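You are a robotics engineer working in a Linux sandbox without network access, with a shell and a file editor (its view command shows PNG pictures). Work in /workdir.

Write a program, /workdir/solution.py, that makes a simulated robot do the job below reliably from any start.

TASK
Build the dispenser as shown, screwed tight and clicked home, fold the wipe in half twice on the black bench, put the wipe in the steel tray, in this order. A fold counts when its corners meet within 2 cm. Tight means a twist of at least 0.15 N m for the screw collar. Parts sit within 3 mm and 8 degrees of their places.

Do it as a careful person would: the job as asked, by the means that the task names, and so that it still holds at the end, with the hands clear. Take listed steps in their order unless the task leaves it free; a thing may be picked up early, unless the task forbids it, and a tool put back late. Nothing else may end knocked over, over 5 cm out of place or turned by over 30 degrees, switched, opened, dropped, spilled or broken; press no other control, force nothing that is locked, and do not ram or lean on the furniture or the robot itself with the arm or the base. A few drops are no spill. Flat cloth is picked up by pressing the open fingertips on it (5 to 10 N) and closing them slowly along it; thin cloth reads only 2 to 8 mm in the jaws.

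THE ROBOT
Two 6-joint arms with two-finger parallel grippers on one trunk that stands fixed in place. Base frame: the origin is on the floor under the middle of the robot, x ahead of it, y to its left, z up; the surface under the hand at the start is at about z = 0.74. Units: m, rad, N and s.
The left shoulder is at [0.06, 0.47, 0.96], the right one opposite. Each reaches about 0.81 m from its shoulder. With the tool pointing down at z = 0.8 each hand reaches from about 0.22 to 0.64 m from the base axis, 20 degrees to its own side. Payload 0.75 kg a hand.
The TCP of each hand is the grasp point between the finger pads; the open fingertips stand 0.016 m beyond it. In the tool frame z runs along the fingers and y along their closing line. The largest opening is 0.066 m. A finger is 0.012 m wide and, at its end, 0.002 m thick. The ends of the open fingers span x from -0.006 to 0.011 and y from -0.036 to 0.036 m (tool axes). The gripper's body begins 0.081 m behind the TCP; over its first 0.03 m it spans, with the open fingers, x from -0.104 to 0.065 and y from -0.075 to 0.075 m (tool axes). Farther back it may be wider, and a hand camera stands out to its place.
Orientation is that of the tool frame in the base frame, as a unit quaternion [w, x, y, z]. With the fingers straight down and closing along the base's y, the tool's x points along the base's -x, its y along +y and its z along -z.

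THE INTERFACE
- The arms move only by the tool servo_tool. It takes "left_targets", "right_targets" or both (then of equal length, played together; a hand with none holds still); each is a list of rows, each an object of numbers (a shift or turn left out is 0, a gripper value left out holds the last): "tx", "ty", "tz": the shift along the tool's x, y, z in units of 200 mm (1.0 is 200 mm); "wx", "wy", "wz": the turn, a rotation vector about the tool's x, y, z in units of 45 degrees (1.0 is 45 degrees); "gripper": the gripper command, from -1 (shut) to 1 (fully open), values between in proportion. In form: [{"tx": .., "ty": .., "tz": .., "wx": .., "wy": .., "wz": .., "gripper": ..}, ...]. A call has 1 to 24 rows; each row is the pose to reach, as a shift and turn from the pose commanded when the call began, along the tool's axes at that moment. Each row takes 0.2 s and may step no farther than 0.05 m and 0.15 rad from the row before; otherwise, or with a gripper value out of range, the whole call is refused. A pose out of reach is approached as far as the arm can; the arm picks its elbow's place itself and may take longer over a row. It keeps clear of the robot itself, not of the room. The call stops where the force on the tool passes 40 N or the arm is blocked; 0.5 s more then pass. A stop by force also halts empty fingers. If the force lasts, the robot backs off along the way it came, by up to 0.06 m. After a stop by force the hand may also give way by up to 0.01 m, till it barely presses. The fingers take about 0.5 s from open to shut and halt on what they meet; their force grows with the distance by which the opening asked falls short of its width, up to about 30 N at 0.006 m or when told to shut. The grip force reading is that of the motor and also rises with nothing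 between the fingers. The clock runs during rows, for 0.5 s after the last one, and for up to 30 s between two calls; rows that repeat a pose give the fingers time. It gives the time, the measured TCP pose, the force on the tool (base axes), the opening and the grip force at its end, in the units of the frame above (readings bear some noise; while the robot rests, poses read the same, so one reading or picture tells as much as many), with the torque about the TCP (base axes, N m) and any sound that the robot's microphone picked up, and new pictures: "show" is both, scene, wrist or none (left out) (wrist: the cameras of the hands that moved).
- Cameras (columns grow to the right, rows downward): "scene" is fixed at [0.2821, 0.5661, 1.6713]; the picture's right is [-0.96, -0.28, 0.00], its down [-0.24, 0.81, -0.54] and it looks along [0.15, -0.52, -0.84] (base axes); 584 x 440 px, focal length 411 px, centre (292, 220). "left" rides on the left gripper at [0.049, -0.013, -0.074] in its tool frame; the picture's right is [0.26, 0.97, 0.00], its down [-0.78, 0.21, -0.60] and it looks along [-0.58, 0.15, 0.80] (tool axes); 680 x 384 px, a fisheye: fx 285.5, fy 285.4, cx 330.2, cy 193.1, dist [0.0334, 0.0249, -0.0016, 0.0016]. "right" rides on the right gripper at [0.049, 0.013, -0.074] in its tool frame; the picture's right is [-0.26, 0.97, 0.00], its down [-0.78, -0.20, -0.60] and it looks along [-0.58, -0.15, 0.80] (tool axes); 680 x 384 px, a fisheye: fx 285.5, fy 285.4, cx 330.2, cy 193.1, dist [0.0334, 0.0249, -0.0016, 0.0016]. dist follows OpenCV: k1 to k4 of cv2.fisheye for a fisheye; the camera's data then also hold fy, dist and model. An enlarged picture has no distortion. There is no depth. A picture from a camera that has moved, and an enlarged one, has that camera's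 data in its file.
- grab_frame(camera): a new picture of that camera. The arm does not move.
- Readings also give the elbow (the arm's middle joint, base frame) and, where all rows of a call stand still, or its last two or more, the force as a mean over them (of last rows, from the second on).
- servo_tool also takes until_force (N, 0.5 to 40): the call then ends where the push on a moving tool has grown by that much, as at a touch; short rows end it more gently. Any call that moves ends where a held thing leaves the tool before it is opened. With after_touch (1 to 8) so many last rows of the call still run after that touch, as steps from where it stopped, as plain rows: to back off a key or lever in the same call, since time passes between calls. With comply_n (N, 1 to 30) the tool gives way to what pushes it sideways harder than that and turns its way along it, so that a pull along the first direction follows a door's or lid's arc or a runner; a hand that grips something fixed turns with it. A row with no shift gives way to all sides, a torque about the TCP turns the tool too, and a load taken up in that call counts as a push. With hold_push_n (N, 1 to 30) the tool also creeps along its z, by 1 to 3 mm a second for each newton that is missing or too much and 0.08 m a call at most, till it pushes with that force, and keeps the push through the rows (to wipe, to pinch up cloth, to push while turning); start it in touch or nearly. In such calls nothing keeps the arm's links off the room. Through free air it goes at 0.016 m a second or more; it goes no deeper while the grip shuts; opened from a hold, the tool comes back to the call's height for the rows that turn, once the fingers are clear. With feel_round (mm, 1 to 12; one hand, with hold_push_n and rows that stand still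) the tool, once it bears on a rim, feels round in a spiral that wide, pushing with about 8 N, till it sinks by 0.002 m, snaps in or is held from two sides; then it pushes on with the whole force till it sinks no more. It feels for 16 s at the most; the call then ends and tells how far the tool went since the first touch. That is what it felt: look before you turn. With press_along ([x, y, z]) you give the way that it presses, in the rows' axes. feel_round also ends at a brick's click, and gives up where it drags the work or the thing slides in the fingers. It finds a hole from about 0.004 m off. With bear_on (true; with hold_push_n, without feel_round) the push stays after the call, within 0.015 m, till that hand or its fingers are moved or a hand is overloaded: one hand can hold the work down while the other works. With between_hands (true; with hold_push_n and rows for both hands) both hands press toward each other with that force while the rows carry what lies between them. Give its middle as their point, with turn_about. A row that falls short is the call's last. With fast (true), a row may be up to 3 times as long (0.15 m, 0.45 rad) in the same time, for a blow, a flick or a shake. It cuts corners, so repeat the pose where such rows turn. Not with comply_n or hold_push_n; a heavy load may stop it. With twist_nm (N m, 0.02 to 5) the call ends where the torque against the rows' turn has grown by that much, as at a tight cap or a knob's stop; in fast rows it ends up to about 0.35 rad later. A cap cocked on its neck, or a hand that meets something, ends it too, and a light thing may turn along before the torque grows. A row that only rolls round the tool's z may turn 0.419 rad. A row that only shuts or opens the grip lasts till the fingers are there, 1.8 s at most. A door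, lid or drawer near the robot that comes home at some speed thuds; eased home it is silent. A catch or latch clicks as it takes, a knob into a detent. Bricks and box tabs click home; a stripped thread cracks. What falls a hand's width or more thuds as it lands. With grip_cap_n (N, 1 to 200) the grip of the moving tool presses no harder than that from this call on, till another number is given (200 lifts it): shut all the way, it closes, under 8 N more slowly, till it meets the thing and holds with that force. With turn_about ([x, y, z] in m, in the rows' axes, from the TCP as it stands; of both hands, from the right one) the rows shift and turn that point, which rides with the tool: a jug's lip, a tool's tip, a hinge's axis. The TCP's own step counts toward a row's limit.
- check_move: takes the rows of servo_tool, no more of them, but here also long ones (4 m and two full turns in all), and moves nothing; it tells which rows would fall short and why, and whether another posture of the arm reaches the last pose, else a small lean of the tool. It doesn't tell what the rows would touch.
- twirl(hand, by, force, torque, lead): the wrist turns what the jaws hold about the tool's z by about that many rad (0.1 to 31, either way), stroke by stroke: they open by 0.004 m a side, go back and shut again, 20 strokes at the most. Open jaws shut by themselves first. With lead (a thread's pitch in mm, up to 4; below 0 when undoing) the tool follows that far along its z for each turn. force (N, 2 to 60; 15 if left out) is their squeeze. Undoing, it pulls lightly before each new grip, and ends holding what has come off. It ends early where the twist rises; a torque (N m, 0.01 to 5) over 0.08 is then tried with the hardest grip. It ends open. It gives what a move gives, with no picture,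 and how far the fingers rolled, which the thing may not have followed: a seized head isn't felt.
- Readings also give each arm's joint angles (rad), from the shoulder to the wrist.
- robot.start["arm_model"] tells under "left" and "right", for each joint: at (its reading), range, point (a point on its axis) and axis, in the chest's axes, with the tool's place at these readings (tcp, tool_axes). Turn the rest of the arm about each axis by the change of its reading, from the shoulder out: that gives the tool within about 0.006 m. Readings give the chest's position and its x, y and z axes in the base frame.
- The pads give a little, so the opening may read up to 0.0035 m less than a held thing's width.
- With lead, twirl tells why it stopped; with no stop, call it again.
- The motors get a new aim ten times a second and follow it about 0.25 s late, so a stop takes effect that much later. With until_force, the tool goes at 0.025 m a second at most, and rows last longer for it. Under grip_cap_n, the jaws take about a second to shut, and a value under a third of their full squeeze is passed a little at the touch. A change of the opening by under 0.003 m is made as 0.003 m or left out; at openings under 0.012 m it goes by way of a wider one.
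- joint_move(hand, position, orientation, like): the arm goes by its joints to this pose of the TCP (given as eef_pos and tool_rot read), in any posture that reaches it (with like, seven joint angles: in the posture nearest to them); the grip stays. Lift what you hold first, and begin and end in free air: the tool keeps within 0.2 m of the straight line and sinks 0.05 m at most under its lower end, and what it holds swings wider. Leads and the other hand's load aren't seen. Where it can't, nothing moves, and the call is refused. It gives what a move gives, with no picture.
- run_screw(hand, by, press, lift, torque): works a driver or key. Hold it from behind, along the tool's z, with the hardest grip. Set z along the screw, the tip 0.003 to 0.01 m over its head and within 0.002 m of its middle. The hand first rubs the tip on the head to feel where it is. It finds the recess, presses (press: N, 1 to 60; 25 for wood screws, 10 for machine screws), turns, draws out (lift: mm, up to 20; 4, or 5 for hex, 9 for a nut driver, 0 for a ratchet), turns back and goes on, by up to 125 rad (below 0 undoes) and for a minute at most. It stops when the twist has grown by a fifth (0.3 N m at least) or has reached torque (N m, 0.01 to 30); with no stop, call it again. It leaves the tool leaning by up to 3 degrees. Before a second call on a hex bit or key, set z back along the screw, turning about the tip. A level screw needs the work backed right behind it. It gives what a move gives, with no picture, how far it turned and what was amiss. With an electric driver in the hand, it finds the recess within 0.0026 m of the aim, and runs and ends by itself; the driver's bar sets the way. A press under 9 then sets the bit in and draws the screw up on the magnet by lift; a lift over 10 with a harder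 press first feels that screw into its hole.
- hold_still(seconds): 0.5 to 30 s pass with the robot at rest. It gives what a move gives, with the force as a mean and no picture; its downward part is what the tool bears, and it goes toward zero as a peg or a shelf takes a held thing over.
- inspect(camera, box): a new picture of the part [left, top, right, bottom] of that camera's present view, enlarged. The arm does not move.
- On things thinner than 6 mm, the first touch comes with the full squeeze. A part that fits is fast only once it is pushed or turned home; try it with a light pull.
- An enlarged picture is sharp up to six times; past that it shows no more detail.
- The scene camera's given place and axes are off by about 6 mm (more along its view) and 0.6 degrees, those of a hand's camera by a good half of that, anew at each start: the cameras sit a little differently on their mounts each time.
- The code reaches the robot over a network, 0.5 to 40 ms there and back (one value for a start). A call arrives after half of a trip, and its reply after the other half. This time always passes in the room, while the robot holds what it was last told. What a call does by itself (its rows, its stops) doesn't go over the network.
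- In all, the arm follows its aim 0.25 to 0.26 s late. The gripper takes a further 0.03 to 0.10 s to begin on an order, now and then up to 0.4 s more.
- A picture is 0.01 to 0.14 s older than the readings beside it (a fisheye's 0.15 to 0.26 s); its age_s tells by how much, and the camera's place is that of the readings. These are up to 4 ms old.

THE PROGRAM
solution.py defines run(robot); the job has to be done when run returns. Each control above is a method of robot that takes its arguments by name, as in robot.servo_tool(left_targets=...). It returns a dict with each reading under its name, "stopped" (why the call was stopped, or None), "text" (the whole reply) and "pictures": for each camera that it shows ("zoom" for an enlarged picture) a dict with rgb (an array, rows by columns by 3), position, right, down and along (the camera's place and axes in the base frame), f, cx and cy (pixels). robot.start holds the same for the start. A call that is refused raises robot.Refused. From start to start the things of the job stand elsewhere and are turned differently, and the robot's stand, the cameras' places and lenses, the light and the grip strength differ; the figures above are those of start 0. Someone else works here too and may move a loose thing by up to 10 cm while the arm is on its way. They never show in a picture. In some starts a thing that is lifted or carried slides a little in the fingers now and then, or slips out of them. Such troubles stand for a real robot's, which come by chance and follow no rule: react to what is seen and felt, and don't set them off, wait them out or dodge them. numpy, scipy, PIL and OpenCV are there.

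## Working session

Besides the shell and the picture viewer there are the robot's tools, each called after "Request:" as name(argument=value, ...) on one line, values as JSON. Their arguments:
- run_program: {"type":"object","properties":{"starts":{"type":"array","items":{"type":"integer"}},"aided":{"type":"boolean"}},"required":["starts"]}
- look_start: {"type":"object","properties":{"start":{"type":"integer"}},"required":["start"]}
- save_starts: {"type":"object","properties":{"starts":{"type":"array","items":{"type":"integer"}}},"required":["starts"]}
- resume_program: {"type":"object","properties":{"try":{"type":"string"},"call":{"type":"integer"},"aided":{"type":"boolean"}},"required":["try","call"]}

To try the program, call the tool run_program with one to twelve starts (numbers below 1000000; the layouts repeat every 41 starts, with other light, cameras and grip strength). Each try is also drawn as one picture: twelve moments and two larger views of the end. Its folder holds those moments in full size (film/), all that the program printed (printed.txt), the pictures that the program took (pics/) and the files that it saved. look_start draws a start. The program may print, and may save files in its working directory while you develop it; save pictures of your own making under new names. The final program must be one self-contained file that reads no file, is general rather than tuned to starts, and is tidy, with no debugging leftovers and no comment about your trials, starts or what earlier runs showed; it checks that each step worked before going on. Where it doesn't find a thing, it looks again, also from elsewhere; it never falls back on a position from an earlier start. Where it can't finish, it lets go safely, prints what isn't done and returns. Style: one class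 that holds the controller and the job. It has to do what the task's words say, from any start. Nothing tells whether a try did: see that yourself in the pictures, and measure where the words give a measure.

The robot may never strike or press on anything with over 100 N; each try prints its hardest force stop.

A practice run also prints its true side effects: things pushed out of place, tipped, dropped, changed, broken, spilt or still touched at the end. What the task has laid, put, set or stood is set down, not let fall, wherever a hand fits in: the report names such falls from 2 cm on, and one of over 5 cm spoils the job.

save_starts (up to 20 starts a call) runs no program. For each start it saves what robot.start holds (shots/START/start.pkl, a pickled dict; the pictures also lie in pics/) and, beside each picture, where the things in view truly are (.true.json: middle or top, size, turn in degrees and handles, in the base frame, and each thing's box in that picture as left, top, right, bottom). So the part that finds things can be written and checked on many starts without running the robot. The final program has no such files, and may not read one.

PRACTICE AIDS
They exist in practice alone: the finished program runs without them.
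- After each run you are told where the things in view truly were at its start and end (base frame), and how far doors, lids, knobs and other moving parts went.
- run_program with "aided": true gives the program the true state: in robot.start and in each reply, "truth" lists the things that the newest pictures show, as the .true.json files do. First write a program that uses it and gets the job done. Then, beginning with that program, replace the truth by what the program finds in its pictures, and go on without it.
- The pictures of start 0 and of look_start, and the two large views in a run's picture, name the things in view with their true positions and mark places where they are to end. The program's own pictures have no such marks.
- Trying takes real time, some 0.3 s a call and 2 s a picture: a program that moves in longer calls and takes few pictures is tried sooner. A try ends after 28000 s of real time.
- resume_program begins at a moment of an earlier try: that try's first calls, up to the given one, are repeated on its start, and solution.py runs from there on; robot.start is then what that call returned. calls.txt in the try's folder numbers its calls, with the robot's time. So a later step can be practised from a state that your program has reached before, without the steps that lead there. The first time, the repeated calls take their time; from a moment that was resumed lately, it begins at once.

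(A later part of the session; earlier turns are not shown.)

```bash
cd /workdir && sed -n 240,380p src/70_wipe.py
```

```text
            if route.cost < min(limit, best.cost):
                best = route
        return best

    def plan_routes(self, before, after, sources, targets, style, limit):
        """How both hands can bring two corners of one outline to two corners of another."""
        plan = Record(cost=0, routes=[])
        for arm, way in zip(self.arms, (1, -1)):
            plan.routes.append(self.plan_route(arm, self.corner(before, *sources[::way]), self.corner(after, *targets[::way]),
                                               style, limit - plan.cost))
            plan.cost += plan.routes[-1].cost
        return plan

    def plan_laying(self, outline, limit):
        """How to draw the folded wipe by its closed corner over the rim of the tray and into its middle."""
        best, tray, source = Record(cost=np.inf), self.places['tray'].pose, self.corner(outline, 2, 3)
        for way in np.pi / 2 + wrap(azimuth(tray[:, 0]), np.pi / 2) + np.array([-0.6, 0.6]):
            change = wrap(way - self.bisector(source))
            target = pose(tray[:3, 3] - heading(way) * 0.105 - Y * 0.008, turn(Z * change) @ source[:3, :3])
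            tail = apply(source, (0.07, 0.07, 0)) - target[:3, 3]
            cost = 2 * change ** 2 + 30 * np.cross(tail, heading(way))[2] ** 2
            route = self.plan_route(self.right, source, target, TRAY_LAYING, min(limit, best.cost) - cost)
            if route.cost < np.inf:
                best = Record(cost=cost + route.cost, routes=[route])
        return best

    def plan_second_fold(self, outline, limit):
        """How to turn one end of the halved wipe over onto the other; the first route is that on its open side."""
        best, outline = Record(cost=np.inf), apply(self.wipe_pose(outline), HALVED)
        for end, haul in product(([0, 3], [1, 2]), HAULS):
            sources = sorted(end, key=lambda i: -outline[i, 1])
            targets = [i ^ 1 for i in sources]
            after = outline + unit(outline[sources[0]] - outline[targets[0]]) * haul
            after[sources] += 0.43 * (after[targets] - after[sources])
            room, bound = self.spare_room(after), min(limit, best.cost)
            if room > 0.008:
                plan = self.plan_routes(outline, after, sources, targets, SECOND_FOLD, bound)
                after[sources] = after[targets] + unit(after[sources] - after[targets]) * SIDE / 2
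                result = after[sorted(targets) + end[::-1]]
                routes, along = plan.routes[::1 if sources == end else -1], unit(outline[0] - outline[1])
                shoulder = self.arms[sources != end].shoulder
                cost = plan.cost + 0.02 / room + HEAD_ON * (unit((after[end[0] ^ 1] - shoulder) * (X + Y)) @ along) ** 2
                cost += self.plan_laying(result + Y * 0.025, bound - cost).cost
                if cost < bound:
                    best = Record(cost=cost, work=self.fold_again, routes=routes, result=result)
        return best

    def rate_sites(self):
        """Note the places that have room for the halved wipe, and what the second fold costs at and round each."""
        outlines = [apply(pose((x, y, BENCH), turn(Z * yaw)), HALVED)
                    for x, y, yaw in np.mgrid[0.22:0.62:0.02, -0.28:0.2:0.02, -np.pi:np.pi:np.pi / 12].reshape(3, -1).T]
        outlines.sort(key=lambda outline: norm(outline.mean(0)[:2] - [0.45, 0]))
        sites = [Record(outline=outline, room=room) for outline in outlines if (room := self.spare_room(outline)) > 0.015][:900]
        costs = np.array([self.plan_second_fold(site.outline, 70).cost for site in sites])
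        ends = np.array([site.outline[:2].ravel() for site in sites])
        for site, cost, end in zip(sites, costs, ends):
            site.cost = cost + 40 / (1 + np.sum(costs[norm(ends - end) < 0.065] < np.inf))
        self.sites = sorted(sites, key=lambda site: site.cost)

    def plan_slide(self, outline, result, cost, limit):
        """How one hand can slide the wipe from one outline to another, where the rest of the work has this cost."""
        best, start = Record(cost=np.inf), self.wipe_pose(outline)
        form = apply(inverse(start), outline)
        change = offset(start, self.wipe_pose(result), form.mean(0))
        shares = np.linspace(0, 1, int(max(norm(change[:3]) / 0.04, abs(change[5]) / 0.3)) + 2)
        poses = [shifted(turned(start, change[3:] * share, outline.mean(0)), change[:3] * share) for share in shares]
        if cost > limit or any(self.spare_room(apply(T, form)) < 0.004 for T in poses[1:]):
            return best
        ahead = change[:3] @ start[:3, :3]
        spot = form.mean(0) + ahead / (norm(ahead) + 0.1 * abs(change[5]) + 0.001) * (0.3 * np.ptp(form, axis=0) - 0.013)
        for arm, yaw in product(self.arms, np.arange(-4, 5) * np.pi / 2 + azimuth(start[:, 0])):
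            total, stances = cost + 2 * np.sin(yaw - azimuth(start[:, 0])) ** 2, []
            for T, share in zip(poses, shares):
                if total < min(limit, best.cost):
                    stances.append(self.pressing(arm, T, [spot], yaw + change[5] * share))
                    total += stances[-1].cost
            if total < min(limit, best.cost):
                best = Record(cost=total, work=self.slide, routes=stances, result=result)
        return best

    def plan_halved_slide(self, outline, limit):
        """How to slide the halved wipe to a place where it can be folded again."""
        best, start, options = Record(cost=np.inf), self.wipe_pose(outline), []
        for site in takewhile(lambda site: site.cost + SLIDING < limit, self.sites):
            change = offset(start, self.wipe_pose(site.outline), HALVED.mean(0))
            length = 40 * norm(change[:3]) + 12 * abs(change[5])
            if length > 0.8:
                options.append((site.cost + 0.04 / site.room + SLIDING + length, site.outline))
        for cost, result in sorted(options, key=lambda option: option[0])[:12]:
            best = cheapest(best, self.plan_slide(apply(start, HALVED), result, cost, min(limit, best.cost)))
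        return best

    def plan_open_slide(self, outline, limit):
        """How to slide the open wipe to a place where it is easier to pick up."""
        best = Record(cost=np.inf)
        for length, way in product((0.05, 0.1), np.arange(8) * np.pi / 4):
            result, cost, bound = outline + heading(way) * length, SLIDING / 3 + 40 * length, min(limit, best.cost)
            if self.spare_room(result) > 0.008:
                cost += self.plan_first_fold(result, bound - cost).cost
                best = cheapest(best, self.plan_slide(outline, result, cost, bound))
        return best

    def plan_first_fold(self, outline, limit):
        """How to lift the open wipe by one side, lay half of it down and bring that side back onto the other."""
        best = Record(cost=np.inf)
        for site, i in product(self.sites, range(4)):
            way, bound = 1 if outline[i - 1, 1] > outline[i, 1] else -1, min(limit, best.cost) - 0.04 / site.room
            if abs(wrap(azimuth(site.outline[1] - site.outline[0]) - azimuth(outline[i] - outline[i - 1]))) < 1.3:
                plan = self.plan_routes(outline, site.outline, [(i - 1) % 4, i][::way], [0, 1][::way], FIRST_FOLD,
                                        bound - min(site.cost, self.sites[0].cost + SLIDING))
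                cost = plan.cost + min(site.cost, self.plan_halved_slide(site.outline, min(site.cost, bound - plan.cost)).cost)
                if cost < bound:
                    best = Record(cost=cost + 0.04 / site.room, work=self.fold_once, routes=plan.routes, result=site.outline)
        return best

    # ------------------------------------------------------------------ handling the wipe

    @staticmethod
    def displaced(stance, shift):
        return Record(**{**vars(stance), 'point': stance.point + shift})

    def hover(self, stance, opening):
        self.travel(stance.arm, self.tiptoe(stance.point + Z * 0.035, stance.yaw, stance.lean), opening)

    def make_way(self, stance):
        """Take the other hand away if it is near where this one is to work."""
        other = self.arms[stance.arm is self.left]
        if norm(self.tool(other)[:3, 3] - stance.point) < 0.3:
            self.park(other)

    def touch_down(self, stance):
        """Set the open fingertips on the bench and bear on them; gives how far they have strayed as they landed."""
        arm, goal = stance.arm, self.tiptoe(stance.point, stance.yaw, stance.lean)
        self.move(arm, shifted(goal, Z * 0.012), speed=0.01, relax=True)
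        self.settle(arm, shifted(goal, Z * 0.012), TIP, 0.0015)
        self.move(arm, shifted(goal, -Z * 0.001), speed=0.005, free=False, steady=True)
        for _ in range(4):
            before = self.tool(arm)
            self.press(arm, TIP, 4)
            self.note('touch', arm.name, offset(goal, before, TIP)[:3], offset(goal, self.tool(arm), TIP)[:3], 'roll', self.tool(arm)[2, 1], arm.force)  # dev
            if offset(before, self.tool(arm), TIP)[2] > -0.0012:
```

```bash
cd /workdir && cat src/00_head.py src/10_class.py src/80_job.py src/90_run.py
```

```text
"""Build the alcohol dispenser, fold the wipe twice and lay it in the steel tray.

Poses are 4 x 4 matrices in the base frame; units are m, rad and N.
"""
from itertools import product, takewhile
from types import SimpleNamespace as Record

import cv2
import numpy as np
from scipy import ndimage
from scipy.spatial import ConvexHull, cKDTree
from scipy.spatial.transform import Rotation

X, Y, Z = np.eye(3)
BENCH = 0.74                # height of the bench top
FINGERTIP = 0.016           # how far the fingertips stand beyond the TCP
OPENING = 0.066             # largest opening of the jaws
PARTS_AREA = (0.50, 0.27), (0.31, 0.37)     # middle and half sizes of where things are looked for
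WIPE_AREA = (0.48, -0.08), (0.20, 0.28)
TRAY_AREA = (0.48, -0.38), (0.20, 0.24)
LEAFLET_AREA = (0.82, 0.15), (0.16, 0.30)
STATIONS = {    # where the hands look from: x, y, z, yaw, lean and the azimuth of the lean
    'left': [(0.36, 0.24, 0.98, 0.0, 0.2, 3.1), (0.42, 0.12, 0.97, 0.9, 0.3, -1.6), (0.52, 0.32, 0.96, 1.3, 0.35, -0.3),
             (0.55, 0.46, 0.97, 0.1, 0.2, 3.1), (0.34, 0.50, 0.97, -0.4, 0.35, 2.8), (0.33, 0.35, 0.96, -1.6, 0.25, 1.6),
             (0.56, 0.33, 0.95, -2.1, 0.35, 0.3), (0.47, 0.13, 0.98, -0.6, 0.1, -0.6), (0.44, 0.38, 0.98, 0.0, 0.1, 3.1)],
    'right': [(0.42, -0.35, 0.98, -0.9, 0.2, 2.2), (0.42, -0.42, 0.98, 0.6, 0.25, -2.2),
              (0.52, -0.22, 0.97, 1.7, 0.3, -0.5), (0.36, -0.12, 1.0, 1.2, 0.25, -2.4),
              (0.40, -0.06, 1.0, 0.0, 0.15, 2.5), (0.50, -0.05, 0.96, -1.2, 0.35, 1.2)]}
ROW_KEYS = ('tx', 'ty', 'tz', 'wx', 'wy', 'wz')


def unit(v):
    v = np.asarray(v, float)
    return v / np.maximum(np.linalg.norm(v, axis=-1, keepdims=True), 1e-12)


def norm(v):
    return np.linalg.norm(v, axis=-1)


def cheapest(*options):
    return min(options, key=lambda option: option.cost)


def wrap(angle, period=2 * np.pi):
    return (angle + period / 2) % period - period / 2


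def heading(angle):
    return np.stack([np.cos(angle), np.sin(angle), 0.0 * angle], axis=-1)


def azimuth(v):
    return np.arctan2(v[..., 1], v[..., 0])


def turn(vector):
    """Rotation matrix of a rotation vector."""
    return cv2.Rodrigues(np.asarray(vector, float))[0]


def turn_vector(matrix):
    return Rotation.from_matrix(matrix).as_rotvec()


def angle_between(A, B):
    return np.arccos(np.clip((np.sum(A[:3, :3] * B[:3, :3]) - 1) / 2, -1, 1))


def pose(position=(0, 0, 0), rotation=np.eye(3)):
    T = np.eye(4)
    T[:3, :3], T[:3, 3] = rotation, position
    return T


def inverse(T):
    return pose(-T[:3, :3].T @ T[:3, 3], T[:3, :3].T)


def apply(T, points):
    return np.asarray(points) @ T[:3, :3].T + T[:3, 3]


def shifted(T, shift):
    moved = T.copy()
    moved[..., :3, 3] += shift
    return moved


def turned(T, vector, centre=None):
    """The pose turned by a rotation vector (base axes) about a point, by default its own origin."""
    centre = T[:3, 3] if centre is None else centre
    R = turn(vector)
    return pose(centre + R @ (T[:3, 3] - centre), R @ T[:3, :3])


def offset(A, B, point=(0, 0, 0)):
    """How far a point that rides with a pose shifts, and how far the pose turns, from A to B."""
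    return np.r_[apply(B, point) - apply(A, point), turn_vector(B[:3, :3] @ A[:3, :3].T)]


def swing(a, b):
    """Shortest rotation vector that takes direction a to direction b."""
    axis = np.cross(a, b)
    return unit(axis) * np.arctan2(norm(axis), np.dot(a, b))


def downward(yaw, lean=0.0, toward=0.0):
    """Tool axes with the fingers down, turned by yaw, the fingers then leant toward an azimuth."""
    return turn(np.cross(heading(toward), Z) * lean) @ turn(Z * yaw) @ np.diag([-1.0, 1.0, -1.0])


# What may be wrong with an arm's readings, as standard deviations: joint zeros, place of the shoulder,
# place and turn of the camera on the hand.
ARM_ERRORS = np.array([0.012, 0.008, 0.008, 0.05, 0.04, 0.055] + [0.007] * 3 + [0.004] * 3 + [0.006] * 3)
STIFFNESS = np.array([43, 265, 227, 10, 37, 10.4])     # of the joints, N m per rad


class Unfinished(Exception):
    """A step of the job can't be done."""


class Mishap(Exception):
    """Something has gone wrong that another attempt may put right."""


class DispenserJob:
    """The controller and the job."""

    def __init__(self, robot):
        self.robot = robot
        self.left, self.right = self.arms = [self.describe_arm(name) for name in ('left', 'right')]
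        self.scene = self.describe_scene()
        self.places = {}        # where each thing that isn't in a hand stands
        self.sightings = []     # what the cameras have seen of these places
        self.missing = {}       # where things that have gone astray were last
        self.built = []         # the parts that are in their places
        self.ground = None      # outline of the part of the bench where they stood
        self.room = None        # map of the free room over the bench
        self.sites = []         # where the halved wipe may lie
        self.outlines = []      # corners of the wipe: as it is supposed to lie and, during a step, as it lay before
        self.sounds = ''        # what the microphone has picked up during the present step

    @staticmethod
    def given_pose(picture):
        axes = np.array([picture['right'], picture['down'], picture['along']]).T
        return pose(picture['position'], Rotation.from_matrix(axes).as_matrix())


    # ------------------------------------------------------------------ the job

    def fold_twice(self):
        self.stand_back()
        self.outlines = [self.wipe_corners()]
        self.persist(self.find_tray, attempts=2)
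        self.rate_sites()
        self.persist(self.fold_wipe, attempts=3)

    def withdraw(self):
        """Set down what the hands still hold and take them away."""
        try:
            if self.left.held:
                self.put_aside(self.left)
        except Mishap as mishap:
            print(f'While letting go, {mishap}.')
        self.stand_back()

    def work(self):
        steps = [('look over the bench', self.survey), ('build the dispenser', self.build_dispenser),
                 ('fold the wipe twice', self.fold_twice),
                 ('put the wipe in the tray', lambda: self.persist(self.lay_in_tray, attempts=3))]
        try:
            while steps:
                steps[0][1]()
                print(f'Done: {steps.pop(0)[0]}.')
        except (Unfinished, self.robot.Refused) as trouble:
            print(f"Not done: {', '.join(name for name, _ in steps)}, because {trouble}.")
        self.withdraw()


def run(robot):
    DispenserJob(robot).work()
```

```bash
cd /workdir && cat src/20_arm.py; sed -n 1,90p src/30_vision.py
```

```text
    # ------------------------------------------------------------------ kinematics

    def describe_arm(self, name):
        """Geometry, friction estimate and calibration of one arm."""
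        start = self.robot.start
        model = start['arm_model'][name]
        used = [0, 1, 3, 4, 5, 6]
        at = np.array(model['at'])[used]
        axes = np.array(model['axis'])[used]
        _, shoulder, elbow, _, wrist, _ = np.array(model['point'])[used]
        upper, fore, hand = elbow - shoulder, wrist - elbow, np.array(model['tcp']) - wrist
        arm = Record(
            name=name, shoulder=shoulder + start['chest position'], lengths=norm([upper, fore, hand]),
            crook=np.arctan2(upper[:2] @ unit((wrist - shoulder)[:2]), upper[2]) - at[1],
            signs=np.sign([axes[0, 2], 1, 1, axes[3] @ fore, 1, axes[5] @ hand]),
            limits=np.array(model['range'])[used],
            sag=np.array([0, -0.009, -0.004, 0, 0, 0]),                     # middle of each joint's dead band
            play=np.array([0.0065, 0.012, 0.009, 0.003, 0.0025, 0.0055]),   # half of its width
            unsure=False,                                                   # the robot has changed its own aim
            errors=np.zeros(len(ARM_ERRORS)), held=None, rested=True,
            balance=self.white_balance(start['pictures'][name]['rgb']))
        self.note_readings(arm, start)
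        arm.command = arm.q + arm.sag
        arm.mount = inverse(self.forward(arm, arm.q)) @ self.given_pose(start['pictures'][name])
        arm.lens = self.make_view(arm, start['pictures'][name])
        return arm

    @staticmethod
    def forward(arm, q):
        """Tool pose at these joint angles."""
        upper, fore, hand = arm.lengths
        a, b = q[1] + arm.crook, q[1] + q[2]
        waist = turn(Z * q[0])
        R = waist @ turn(Y * b) @ turn(Z * q[3]) @ turn(Y * q[4]) @ turn(Z * q[5])
        wrist = waist @ [upper * np.sin(a) + fore * np.sin(b), 0, upper * np.cos(a) + fore * np.cos(b)]
        return pose(arm.shoulder + wrist + hand * R[:, 2], R)

    @staticmethod
    def backward(arm, T):
        """Joint angles (elbow up, wrist bent down) for tool poses; the arm is stretched if they are too far."""
        upper, fore, hand = arm.lengths
        wrist = T[..., :3, 3] - hand * T[..., :3, 2] - arm.shoulder
        reach = np.minimum(norm(wrist), upper + fore - 1e-6)
        waist, zenith = azimuth(wrist), np.arctan2(norm(wrist[..., :2]), wrist[..., 2])
        a = zenith - np.arccos((upper ** 2 + reach ** 2 - fore ** 2) / (2 * upper * reach))
        b = zenith + np.arccos((fore ** 2 + reach ** 2 - upper ** 2) / (2 * fore * reach))
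        c, s = np.cos(waist), np.sin(waist)
        axes = [[c * np.cos(b), s * np.cos(b), -np.sin(b)], [-s, c, 0 * b], [c * np.sin(b), s * np.sin(b), np.cos(b)]]
        W = np.einsum('ij...,...jk->ik...', axes, T[..., :3, :3])
        return np.array([waist, a - arm.crook, b - a + arm.crook, np.arctan2(W[1, 2], W[0, 2]),
                         np.arccos(np.clip(W[2, 2], -1, 1)), np.arctan2(W[2, 1], -W[2, 0])]).T

    def tool(self, arm, q=None, errors=None):
        """Where the tool truly is at these (or the present) joint readings."""
        q = arm.q if q is None else q
        errors = arm.errors if errors is None else errors
        return shifted(self.forward(arm, q + errors[:6]), errors[6:9])

    def joints(self, arm, T):
        """The joint readings at which the tool truly has this pose."""
        return self.backward(arm, shifted(T, -arm.errors[6:9])) - arm.errors[:6]

    def strain(self, arm, T):
        """How awkward poses are for the arm: 0 is easy, 1 or more is not to be used."""
        q = self.joints(arm, T)
        bend = q[..., 2] - arm.crook
        room = np.minimum(q - arm.limits[:, 0], arm.limits[:, 1] - q)[..., [0, 1, 3, 4, 5]].min(-1)
        return np.max([(0.85 - bend) / 0.4, (bend - 2.2) / 0.35, (0.7 - q[..., 4]) / 0.52, (0.4 - room) / 0.33], 0, initial=0)

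    # ------------------------------------------------------------------ motion

    def note_readings(self, arm, reply):
        w, x, y, z = reply[arm.name + '_tool_rot']
        arm.q = self.backward(arm, pose(reply[arm.name + '_eef_pos'], Rotation.from_quat([x, y, z, w]).as_matrix()))
        arm.posture = list(reply[arm.name + '_joint angles'])
        arm.width = reply[arm.name + '_grip_width']
        arm.force = np.array(reply.get(arm.name + '_mean force', reply[arm.name + '_contact_force']))
        arm.torque = np.array(reply[arm.name + '_ft_torque'])

    def call(self, control, **arguments):
        """Use one of the robot's controls and note what it reads afterwards."""
        reply = getattr(self.robot, control)(**arguments)
        self.sounds += str(reply.get('heard') or '')
        for arm in self.arms:
            self.note_readings(arm, reply)
        return reply

    def drive(self, moves, free=True, relax=False, steady=False, **options):
        """Play joint paths of equal length, given as (arm, joint rows, openings or None).

        Each joint is aimed past its target by its dead band; with steady, the way of the whole path counts for
        that. In free air what is left over teaches the band. With relax the aim ends in the middle of the band,
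        where the joint doesn't creep.
        """
        plans, pushes = [], []
        for arm, path, openings in moves:
            way = np.vstack([arm.q, path])
            index, span = np.arange(1, len(way)), len(way) if steady else 2
            ahead = way[np.minimum(index + span, len(path))] - way[np.maximum(index - span - 1, 0)]
            push = np.clip(ahead / 0.0015, -1, 1) ** 3
            aims = way[1:] + arm.sag + arm.play * push
            plans.append((arm, np.vstack([aims, aims[-1], way[-1] + arm.sag]) if relax else aims, openings))
            pushes.append(push[-1])
        reply = self.play(plans, **options)
        for (arm, path, _), push in zip(moves, pushes):
            if free and not arm.unsure:
                miss = np.clip(path[-1] - arm.q, -0.015, 0.015) * (np.abs(push) > 0.9)
                arm.sag += miss * [0.4, 0.4, 0.4, 0.3, 0.2, 0.3]
                arm.play = np.clip(arm.play + 0.08 * miss * push, 0.001, 0.02)
        return reply

    def play(self, plans, **options):
        """Send the motors these aims, given as (arm, joint rows, openings or None); steps that are too long are split."""
        arms, aims, done = [arm for arm, _, _ in plans], np.stack([aims for _, aims, _ in plans], axis=1), 0
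        while done < len(aims):
            origins, rows = [inverse(self.forward(arm, arm.command)) for arm in arms], np.zeros((len(arms), 6))
            targets = {arm.name + '_targets': [] for arm in arms}
            for _ in range(24):
                commands, before = np.array([arm.command for arm in arms]), rows
                for share in 0.5 ** np.arange(12):
                    between = commands + share * (aims[done] - commands)
                    rows = np.array([offset(pose(), origin @ self.forward(arm, q)) for arm, origin, q in zip(arms, origins, between)])
                    if np.all(norm((rows - before).reshape(-1, 2, 3)) < (0.0495, 0.148)):
                        break
                for (arm, _, openings), arm.command, row in zip(plans, between, rows / np.repeat([0.2, np.pi / 4], 3)):
                    grip = {} if openings is None else {'gripper': self.grip_value(np.take(openings, done, mode='clip'))}
                    targets[arm.name + '_targets'].append(dict(zip(ROW_KEYS, row.tolist()), **grip))
                done += share == 1
                if done == len(aims):
                    break
            reply = self.call('servo_tool', **targets, **options)
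            for arm in arms:
                arm.rested = False
                if reply['stopped'] or 'out of reach' in reply['text']:
                    arm.command, arm.unsure = arm.q + arm.sag, True
            if reply['stopped']:
                break
        for arm in arms:
            self.check_grip(arm, reply)
        return reply

    @staticmethod
    def grip_value(opening):
        return float(np.clip(2 * opening / OPENING - 1, -1, 1))

    def anchor(self, arm):
        """In free air, give the motors an aim that is known again."""
        if arm.unsure:
            aim = arm.q + arm.sag
            T = self.forward(arm, aim)
            x, y, z, w = Rotation.from_matrix(T[:3, :3]).as_quat().tolist()
            self.call('joint_move', hand=arm.name, position=T[:3, 3].tolist(), orientation=[w, x, y, z], like=arm.posture)
            self.note('anchor', aim - arm.sag - arm.q)  # dev
            arm.command, arm.unsure, arm.rested = aim, False, False

    def line(self, arm, goal, start=None, speed=0.034, rows=None):
        """Joint rows along the straight line to a pose, easing off at the end; speed is the longest step."""
        start = self.tool(arm) if start is None else start
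        first, last = self.joints(arm, start), self.joints(arm, goal)

        def between(s):
            return pose(start[:3, 3] + s * (goal - start)[:3, 3], self.tool(arm, first + s * (last - first))[:3, :3])

        shares = np.linspace(0, 1, 13)
        poses = [between(s) for s in shares]
        effort = np.cumsum([0] + [max(norm((b - a)[:3, 3]) / speed, angle_between(a, b) / 0.105, 1e-6)
                                  for a, b in zip(poses, poses[1:])])
        steps = self.eased(rows or effort[-1]) * effort[-1]
        return np.array([self.joints(arm, between(s)) for s in np.interp(steps, effort, shares)])

    @staticmethod
    def eased(length):
        """Fractions of a way that is so many full steps long, with short first and last steps."""
        steps = np.r_[0.6, np.ones(max(0, int(np.ceil(length - 1.4)))), 0.6, 0.2]
        return np.cumsum(steps) / steps.sum()

    def move(self, arm, goal, opening=None, speed=0.034, **options):
        return self.drive([(arm, self.line(arm, goal, speed=speed), opening)], **options)

    def nudge(self, arm, point, shift):
        """Shift a point of the tool a little by three joints alone; friction keeps the others just where they are."""
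        here, joints = self.tool(arm), np.eye(6)[[1, 3, 4]]
        effect = np.array([offset(here, self.tool(arm, arm.q + 1e-3 * joint), point)[:3] for joint in joints]) * 1e3
        change = np.linalg.solve(effect @ effect.T + 4e-4 * np.eye(3), effect @ shift) @ joints
        shares = np.linspace(0, 1, int(norm(shift) / 0.003) + 2)[1:]
        return self.drive([(arm, arm.q + np.outer(shares, change), None)], free=False, relax=True, steady=True)

    @staticmethod
    def slant(arm, point):
        """The way that a point goes, for each unit of depth, when the shoulder alone lowers it."""
        lever = point - arm.shoulder
        return heading(azimuth(lever)) * lever[2] / norm(lever[:2]) - Z

    def settle(self, arm, goal, point, tolerance):
        """Bring a point of the tool, which is near its place, right there."""
        slant = self.slant(arm, apply(goal, point))
        for _ in range(7):
            miss = offset(self.tool(arm), goal, point)[:3]
            aside = miss + slant * miss[2]
            self.note('settle', aside[:2], miss[2] * 1000)  # dev
            if norm(aside) < tolerance and abs(miss[2]) < 0.0018:
                break
            if norm(aside) < 0.0035:
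                self.nudge(arm, point, miss if abs(miss[2]) > 0.0012 else aside)
            else:
                self.move(arm, goal, speed=0.015, relax=True)

    def jaws(self, arm, opening, **options):
        """Open or shut the jaws where the hand stands."""
        rows = [{'gripper': self.grip_value(opening)}] * 2
        return self.call('servo_tool', **{arm.name + '_targets': rows}, **options)

    def loading(self, arm, point, force=0.0, twist=0.0):
        """How far to aim each joint ahead for a point of the tool to bear straight down and to twist clockwise."""
        here = self.tool(arm)
        effect = np.array([offset(here, self.tool(arm, arm.q - nudge), point) for nudge in 1e-4 * np.eye(6)]) * 1e4
        return (force * effect[:, 2] + twist * effect[:, 5]) / STIFFNESS

    def press(self, arm, point, force, twist=0.0):
        """Load what the tool touches or holds."""
        shares = np.r_[np.linspace(0, 1, int(force / 3) + 2)[1:], 1]
        path = arm.q + np.outer(shares, self.loading(arm, point, force, twist))
        return self.drive([(arm, path, None)], free=False, steady=True)

    def ease(self, arm):
        """Let the arm stand without pushing."""
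        return self.drive([(arm, [arm.q], None)], free=False)

    # ------------------------------------------------------------------ cameras

    @staticmethod
    def optics(picture, balance):
        return dict(rgb=picture['rgb'] * balance, dist=picture.get('dist'),
                    focal=np.array([picture['f'], picture.get('fy', picture['f'])]),
                    centre=np.array([picture['cx'], picture['cy']]) - 0.5)

    def make_view(self, arm, picture):
        """A hand camera's picture with the readings that belong to it."""
        q = self.backward(arm, self.given_pose(picture) @ inverse(arm.mount))
        return Record(arm=arm, q=q, width=arm.width, pose=self.camera(arm, q), **self.optics(picture, arm.balance))

    def describe_scene(self):
        """The scene camera's whole view and colour balance; error is the turn that corrects its axes once it is aligned."""
        picture = self.robot.start['pictures']['scene']
        balance = self.white_balance(picture['rgb'])
        return Record(pose=self.given_pose(picture), balance=balance, error=np.zeros(3), aligned=False, hints=[],
                      **self.optics(picture, balance))

    def enlarge(self, camera, whole, points):
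        """A new picture of that part of a camera's whole view which holds these points."""
        limit = np.array(whole.rgb.shape[1::-1])
        pixels = np.clip(self.project(whole, points), 0, limit)
        half = np.clip(np.ptp(pixels, axis=0).max() / 2 + 18, 56, limit[1] / 2)
        middle = np.clip((pixels.min(0) + pixels.max(0)) / 2, half, limit - half)
        return self.robot.inspect(camera=camera, box=np.r_[middle - half, middle + half].round().tolist())['pictures']['zoom']

    def look(self, arm, points=None):
        """A picture from the resting hand, enlarged round these points if any are given."""
        if not arm.rested:
            self.call('hold_still', seconds=0.5)
            arm.rested = True
        if points is None:
            return self.make_view(arm, self.robot.grab_frame(camera=arm.name)['pictures'][arm.name])
        return self.make_view(arm, self.enlarge(arm.name, self.imagine(arm, self.tool(arm)), points))

    def watch(self, points):
        """A picture from the scene camera, enlarged round these points, with the bodies that may hide parts of it."""
        picture = self.enlarge('scene', self.scene, points)
        bodies = [apply(T, body) for form, T in self.others() for body in form.bodies]
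        return Record(arm=None, hiders=list(map(faces, bodies + self.bulk(self.left) + self.bulk(self.right))),
                      pose=turned(self.given_pose(picture), self.scene.error), **self.optics(picture, self.scene.balance))

    def bulk(self, arm):
        """Convex bodies that enclose an arm and its hand."""
        T, q = self.tool(arm), arm.q + arm.errors[:6]
        upper, fore = (turn(Z * q[0]) @ turn(Y * pitch) @ Z for pitch in (q[1], q[1] + q[2]))
        top, wrist = arm.shoulder + upper * arm.lengths[0], apply(T, -Z * arm.lengths[2])
        elbow = wrist - fore * arm.lengths[1]
        links = [(arm.shoulder + JOINT, top + JOINT), (top + JOINT, elbow + 1.7 * JOINT, wrist + 1.2 * JOINT)]
        hand = PALM + [(body + Y * arm.width / 2) * [1, side, 1] for body in FINGER for side in (1, -1)]
        return list(map(np.vstack, links)) + [apply(T, body) for body in hand]

    def imagine(self, arm, T):
        """The geometry of the view that the hand would have at this pose."""
        q = self.joints(arm, T)
        return Record(**{**vars(arm.lens), 'q': q, 'width': arm.width, 'pose': self.camera(arm, q)})

    @staticmethod
    def white_balance(rgb):
        """Gains that take the colour cast out of a picture of mostly grey things."""
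        pixels = rgb[(rgb.min(2) > 35) & (rgb.max(2) < 160)].astype(np.float32)
        return 1 / np.median(pixels / pixels.mean(1, keepdims=True), axis=0)

    def camera(self, arm, q=None, errors=None):
        """Where the hand's camera truly is."""
        errors = arm.errors if errors is None else errors
        return self.tool(arm, q, errors) @ turned(shifted(arm.mount, errors[9:12]), errors[12:15])

    @staticmethod
    def project(view, points):
        p = apply(inverse(view.pose), points)
        if view.dist is None:
            return p[..., :2] / np.maximum(p[..., 2:], 1e-6) * view.focal + view.centre
        angle = np.arctan2(norm(p[..., :2]), p[..., 2])
        bent = angle * np.polyval([*view.dist[::-1], 1.0], angle ** 2)
        return unit(p[..., :2]) * bent[..., None] * view.focal + view.centre

    @staticmethod
    def rays(view, pixels):
        """Directions (base axes) in which these pixels look."""
        p = (np.asarray(pixels, float) - view.centre) / view.focal
        if view.dist is None:
            angle = np.arctan(norm(p))
        else:
            table = np.linspace(0, 1.5, 600)
            angle = np.interp(norm(p), table * np.polyval([*view.dist[::-1], 1.0], table ** 2), table)
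        local = np.concatenate([unit(p) * np.sin(angle)[..., None], np.cos(angle)[..., None]], axis=-1)
```

```bash
cd /workdir && sed -n 225,243p src/70_wipe.py; sed -n 75,113p src/06_parts.py
```

```text
        return self.stance(route.arm, target, route.style.gap, [spot], yaws, leans, costs, before=before)

    def plan_route(self, arm, source, target, style, limit):
        """How a hand, either way round, can bring a part of the wipe from source to target at a cost under the limit."""
        best, way = Record(cost=np.inf), azimuth(source[:3, 3] - arm.shoulder)
        if limit <= 0 or max(norm(T[:2, 3] - arm.shoulder[:2]) for T in (source, target)) > REACH:
            return best
        for yaw in way + wrap(self.bisector(source) - way + np.array([0, np.pi])):
            route = Record(arm=arm, source=source, target=target, style=style, yaw=yaw,
                           turn=wrap(azimuth(target[:, 1]) - azimuth(source[:, 1])))
            route.pinch, ends = self.pinching(route), [stops[-1] for stops, _, _ in style.legs.values()]
            route.cost = route.pinch.cost
            for stop in (ends[-1], *ends[:-1][:2]):
                if route.cost < min(limit, best.cost):
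                    route.cost += self.passing(route, stop).cost
            if route.cost < min(limit, best.cost):
                best = route
        return best

    'dish': Record(onto='stem', play=0.0015, seat=0.0337, clear=0.0068, rim=0.0068, floor=0.0135),
    'cover': Record(onto='dish', play=0.002, seat=0.0137, clear=0.0063, rim=0.0063, floor=0.0147),
}
AWKWARD = 5.0                   # a part whose grasp costs more than this is first moved to a better spot
LEAD = 0.003 / (2 * np.pi)      # how far the collar sinks for each radian
COLLAR_HOME = -0.009            # its height over the pump's origin when it is right down
NEST_SETBACK = 0.207            # how far behind the bench's front edge the nest is bolted down
SIDE = 0.303                    # of the open wipe
HALVED = np.array([[0, 1, 0], [0, -1, 0], [1, -1, 0], [1, 1, 0]]) * [0.145, SIDE / 2, 0]
LEANS = np.array([(x, y, 0) for x in np.arange(-8, 9) * 0.15 for y in np.arange(-8, 9) * 0.15 if np.hypot(x, y) < 1.25])
TILTS = Rotation.from_rotvec(np.cross(LEANS, Z)).as_matrix()
TWISTS = np.arange(-3, 4) * 0.25
CELL = 0.005                    # of the map of the room over the bench
MAP_ORIGIN, MAP_SIZE = np.array([0.05, -0.65, BENCH]), np.array([180, 260, 70])
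# Points on the hand, the room that each needs, and how far it moves along y as the jaws open.
HAND_PROBES = np.array([(*point, 0.018, 0) for body in PALM for point in surface_points(body, 0.026)]
                       + [(*point * [1, side, 1], 0.004, side / 2) for body in FINGER for point in surface_points(body, 0.02)
                          for side in (1, -1)])

# How a hand handles a corner of the wipe. Each leg of its way has stops, a speed and the number of hands that then look
# at their targets. A stop is given from the target: the fingertips' place (along the wipe's side, across toward the other
# hand, up), how far the corner should have swivelled and turned over since it was pinched, and how much that matters.
FIRST_FOLD = Record(gap=0.13, opening=0.052, bite=0.012, give=0.011, firm=(0.001, 0.001), lean=0, skew=0.2, slack=0.018, exit=(0, 0, 0.045), legs={
    'hang': ([(-0.038, 0.016, 0.325, 0.8, 0, 1)], 0.02, 0),
    'land': ([(0.152, 0.016, 0.125, 0.8, 0, 1)], 0.044, 0),
    'return': ([(0.12, 0.016, 0.1, 0.6, 0, 1), (0.078, 0.016, 0.066, 0.4, 0, 1)], 0.02, 2),
    'approach': ([(0.044, 0.016, 0.043, 0.1, 0, 1), (0.022, 0.016, 0.027, 0, 0, 2)], 0.012, 2),
    'lay': ([(0.013, 0.016, 0.012, 0, 0, 2)], 0.012, 0)})
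SECOND_FOLD = Record(gap=0.053, opening=OPENING, bite=0.015, give=0.008, firm=(0.00165, 0.001), lean=0.5, skew=0, slack=0.024, exit=(-0.02, -0.02, 0.04), legs={
    'haul': ([(0.251, 0.021, 0.115, 0, 1, 2)], 0.02, 0),
    'return': ([(0.226, 0.021, 0.095, 0, 1, 2), (0.18, 0.021, 0.09, 0, 1.4, 2)], 0.02, 1),
    'lay': ([(0.1, 0.022, 0.064, 0, 2.2, 2), (0.061, 0.022, 0.04, 0, 3, 2), (0.033, 0.022, 0.015, 0, 3, 2)], 0.012, 0)})
TRAY_LAYING = Record(gap=np.inf, opening=OPENING, bite=0.012, give=0.01, firm=(0.001,), lean=0, skew=0.2, slack=0.024, exit=(0, 0, 0.05), legs={
    'lift': ([(0.19, 0.19, 0.045, 0, 0, 1)], 0.014, 0),
    'lay': ([(0.11, 0.11, 0.045, 0, 0, 1), (0.05, 0.05, 0.03, 0, 0, 1), (0.015, 0.015, 0.014, 0, 0, 2)], 0.014, 0)})
HAULS = 0.135, 0.085            # how far the halved wipe may be drawn back as its end is turned over
HEAD_ON = 15.0                  # what it costs if the arm on the open side reaches along the halved wipe, not across it
SLIDING = 15.0                  # what it costs to slide the halved wipe elsewhere
REACH = 0.76                    # no corner farther from a shoulder, over the bench, can be handled
```

```bash
cd /workdir && cat dev/cloth19.py dev/full1.py dev/spy2.py; cat tools/ed.py; cat tmp/dr.sh; cat tmp/fin.py
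```

```text
def main(j,robot):
    j.robot=Spy(robot,j);j.begin();built(j,j.layout not in(11,13,14,47,12))
    j.survey=j.build_dispenser=lambda:None
    j.work();j.shot('end',j.wc,0.13)
def survey(j):
    w=[t for t in j.robot.start['truth'] if t['name']=='wipe'][0];j.wc=np.array(w['centre']);own=j.own=np.array(w['own_corners'])
    DispenserJob.survey(j);j.note('errors',j.left.errors,j.right.errors);j.save('survey')
    j.wipe=np.array([j.places[f'corner {i}'].pose[:3,3] for i in range(4)]);j.wipe[:,2]=BENCH
    j.gauge=(j.wipe.mean(0)-own.mean(0))*[1,1,0];j.note('GAUGE',j.gauge)
Cloth.survey=survey
def trace(j,tag,view,form,fit,guess,others=()):
    if fit.support<0.6:return Dev.trace(j,tag,view,form,fit,guess,others)
    j.note(tag,'sup %.2f n %d'%(fit.support,fit.count),offset(guess,fit.pose,form.middle),'at',apply(fit.pose,form.middle))
Cloth.trace=trace
probe2=Cloth.probe
def probe3(j,name,tag):
    if tag not in('turn','pressed','tight'):probe2(j,name,tag)
Cloth.probe=probe3
def main(j,robot):
    j.robot=Spy(robot,j);j.work();j.shot('end',j.wc,0.13);j.probe('cover','end')
class Spy:
    def __init__(s,robot,job):s.r=robot;s.j=job;s.start=robot.start;s.Refused=robot.Refused
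    def __getattr__(s,name):
        def f(**a):
            r=getattr(s.r,name)(**a)
            for w in r.get('truth',None) or []:
                if w['name']=='wipe' and r.get('pictures'):s.j.own=np.array(w['own_corners']);s.j.wc=np.array(w['centre'])
            return r
        return f
def fmt(P):return ' '.join('('+' '.join(str(int(round(v))) for v in p*1000)+')' for p in P)
def seen(j,arm,corner,miss,bare,blunt):
    d=j.own+j.gauge-corner[:3,3];low=d[(d[:,2]<0.02)&(norm(d)<0.09)];R=corner[:3,:3]
    j.note('SEEN' if arm else 'SCENE',j.phase,arm.name[0] if arm else 's',fmt([(miss@R)[:2]]),'truth',fmt(low@R),'bare',bare,'blunt %.1f'%(blunt*1000),'#%d'%(j.n-1))
def layers(j,tag,C,ids):
    P=apply(np.linalg.inv(C),(j.own+j.gauge)[ids]);j.note('STACK',j.phase,tag,fmt(np.vstack([P[0],P[1:]-P[0]])),'max',round(1000*norm(P[:,None]-P).max()))
def ends(j,tag):
    c=j.own+j.gauge
    for ids,o in((j.order[:2],j.order[3]),(j.order[:1:-1],j.order[0])):
        y=unit((c[o]-c[ids[0]])*[1,1,0]);x=np.cross(y,Z);x*=np.sign(x@(j.wc+j.gauge-c[o]))
        layers(j,tag,pose([*c[ids[0],:2],BENCH],np.c_[x,y,Z]),ids)
def planned(j,p):
    w=getattr(p,'work',None);j.phase=3 if w is None else {'fold_once':1,'fold_again':2,'slide':9}[w.__name__]
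    j.note('PLAN',j.phase,'%.1f'%p.cost,*['%s%.1f'%(r.arm.name[0],r.cost) for r in p.routes],j.mm(p.result) if w else '')
    if j.phase==1:
        a,b=[int(np.argmin(norm(j.own-r.source[:3,3]))) for r in p.routes];j.order=[(2*a-b)%4,a,b,(2*b-a)%4]
    if j.phase==2 and norm(j.own[j.order[2]]-p.routes[0].source[:3,3])>0.1:j.order=j.order[::-1]
def probe(j,name,tag):
    if name!='wipe':return Dev.probe(j,name,tag)
    if tag not in('down','laid','smooth','slid','found','held','lift'):return
    j.shot(tag,j.wc,0.17 if j.phase in(0,1,9) else 0.13)
    if tag=='down':
        for r in j.routes:
            I=np.linalg.inv(r.target);tip=apply(j.tool(r.arm),TIP)
            j.note('AT',j.phase,tag,r.arm.name[0],'tip',fmt([apply(I,tip)]),'corners',fmt([apply(I,p) for p in j.own+j.gauge if norm(p-tip)<0.07]),'w','%.1f'%(r.arm.width*1000))
    if tag=='down' and j.phase!=3:pass
    elif j.phase in(1,9) and hasattr(j,'order'):ends(j,tag)
    elif j.phase==2:layers(j,tag,j.routes[0].target,j.order)
    elif j.phase==3:
        T=j.routes[0].source if tag=='held' else j.routes[0].target;layers(j,tag,pose(apply(T,(0.15,0.15,0.004)),T[:3,:3]*[-1,-1,1]),j.order)
Cloth.seen=seen;Cloth.planned=planned;Cloth.probe=probe;Cloth.phase=0
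def built(j,keep):
    for n in STEPS:
        p=j.places.pop(n);j.set_place('stem' if n=='pump' else n,j.seats(n)[0])
        if keep:j.places['loose '+n]=p
def sub(f,a,b):
    f='/workdir/'+f;s=open(f).read();assert s.count(a)==1,(f,a,s.count(a));open(f,'w').write(s.replace(a,b))
def method(f,name,text):
    """replace a whole method (or delete it if text is empty)"""
    import re
    f='/workdir/'+f;s=open(f).read()
    m=re.search(r'(    @staticmethod\n)?    def %s\(.*?(?=\n    def |\n    @|\n    # -----|\Z)'%name,s,re.S);assert m,name
    t=text.strip('\n')
    open(f,'w').write(s[:m.start()]+t+'\n'+s[m.end():] if t else s[:m.start()-1]+s[m.end():])
export OMP_NUM_THREADS=1 OPENBLAS_NUM_THREADS=1
echo $@ | tr ' ' '\n' | xargs -P2 -I{} python tools/dry.py {} 2>&1 | tail -8
for s in $@; do echo "== $s"; grep -E "PLAN|stance|smooth [lr]|Error|Mishap|MISHAP|slide" tmp/dry/$s/log.txt| cut -d' ' -f3- | cut -c1-200; done
import sys;sys.path.insert(0,'tools')
from pool2 import *
for run in sys.argv[1:]:
  for R in load(run):
    def f(S):
        P=np.vstack([[0,0,0],S[1:]]);D=P[:,None]-P
        return ' '.join('(%3d %3d %2d)'%tuple(p) for p in S[1:])+' max %2d/%2d'%(np.linalg.norm(D,axis=2).max(),np.linalg.norm(D[...,:2],axis=2).max())
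    a=R[2]['st'].get('found') or R[2]['st'].get('smooth');b=R[3]['st'].get('laid')
    print('%-7s'%R['id'],f(a[-1]) if a else '-','| tray',f(b[-1]) if b else '-', b[-1][0] if b else '')
```

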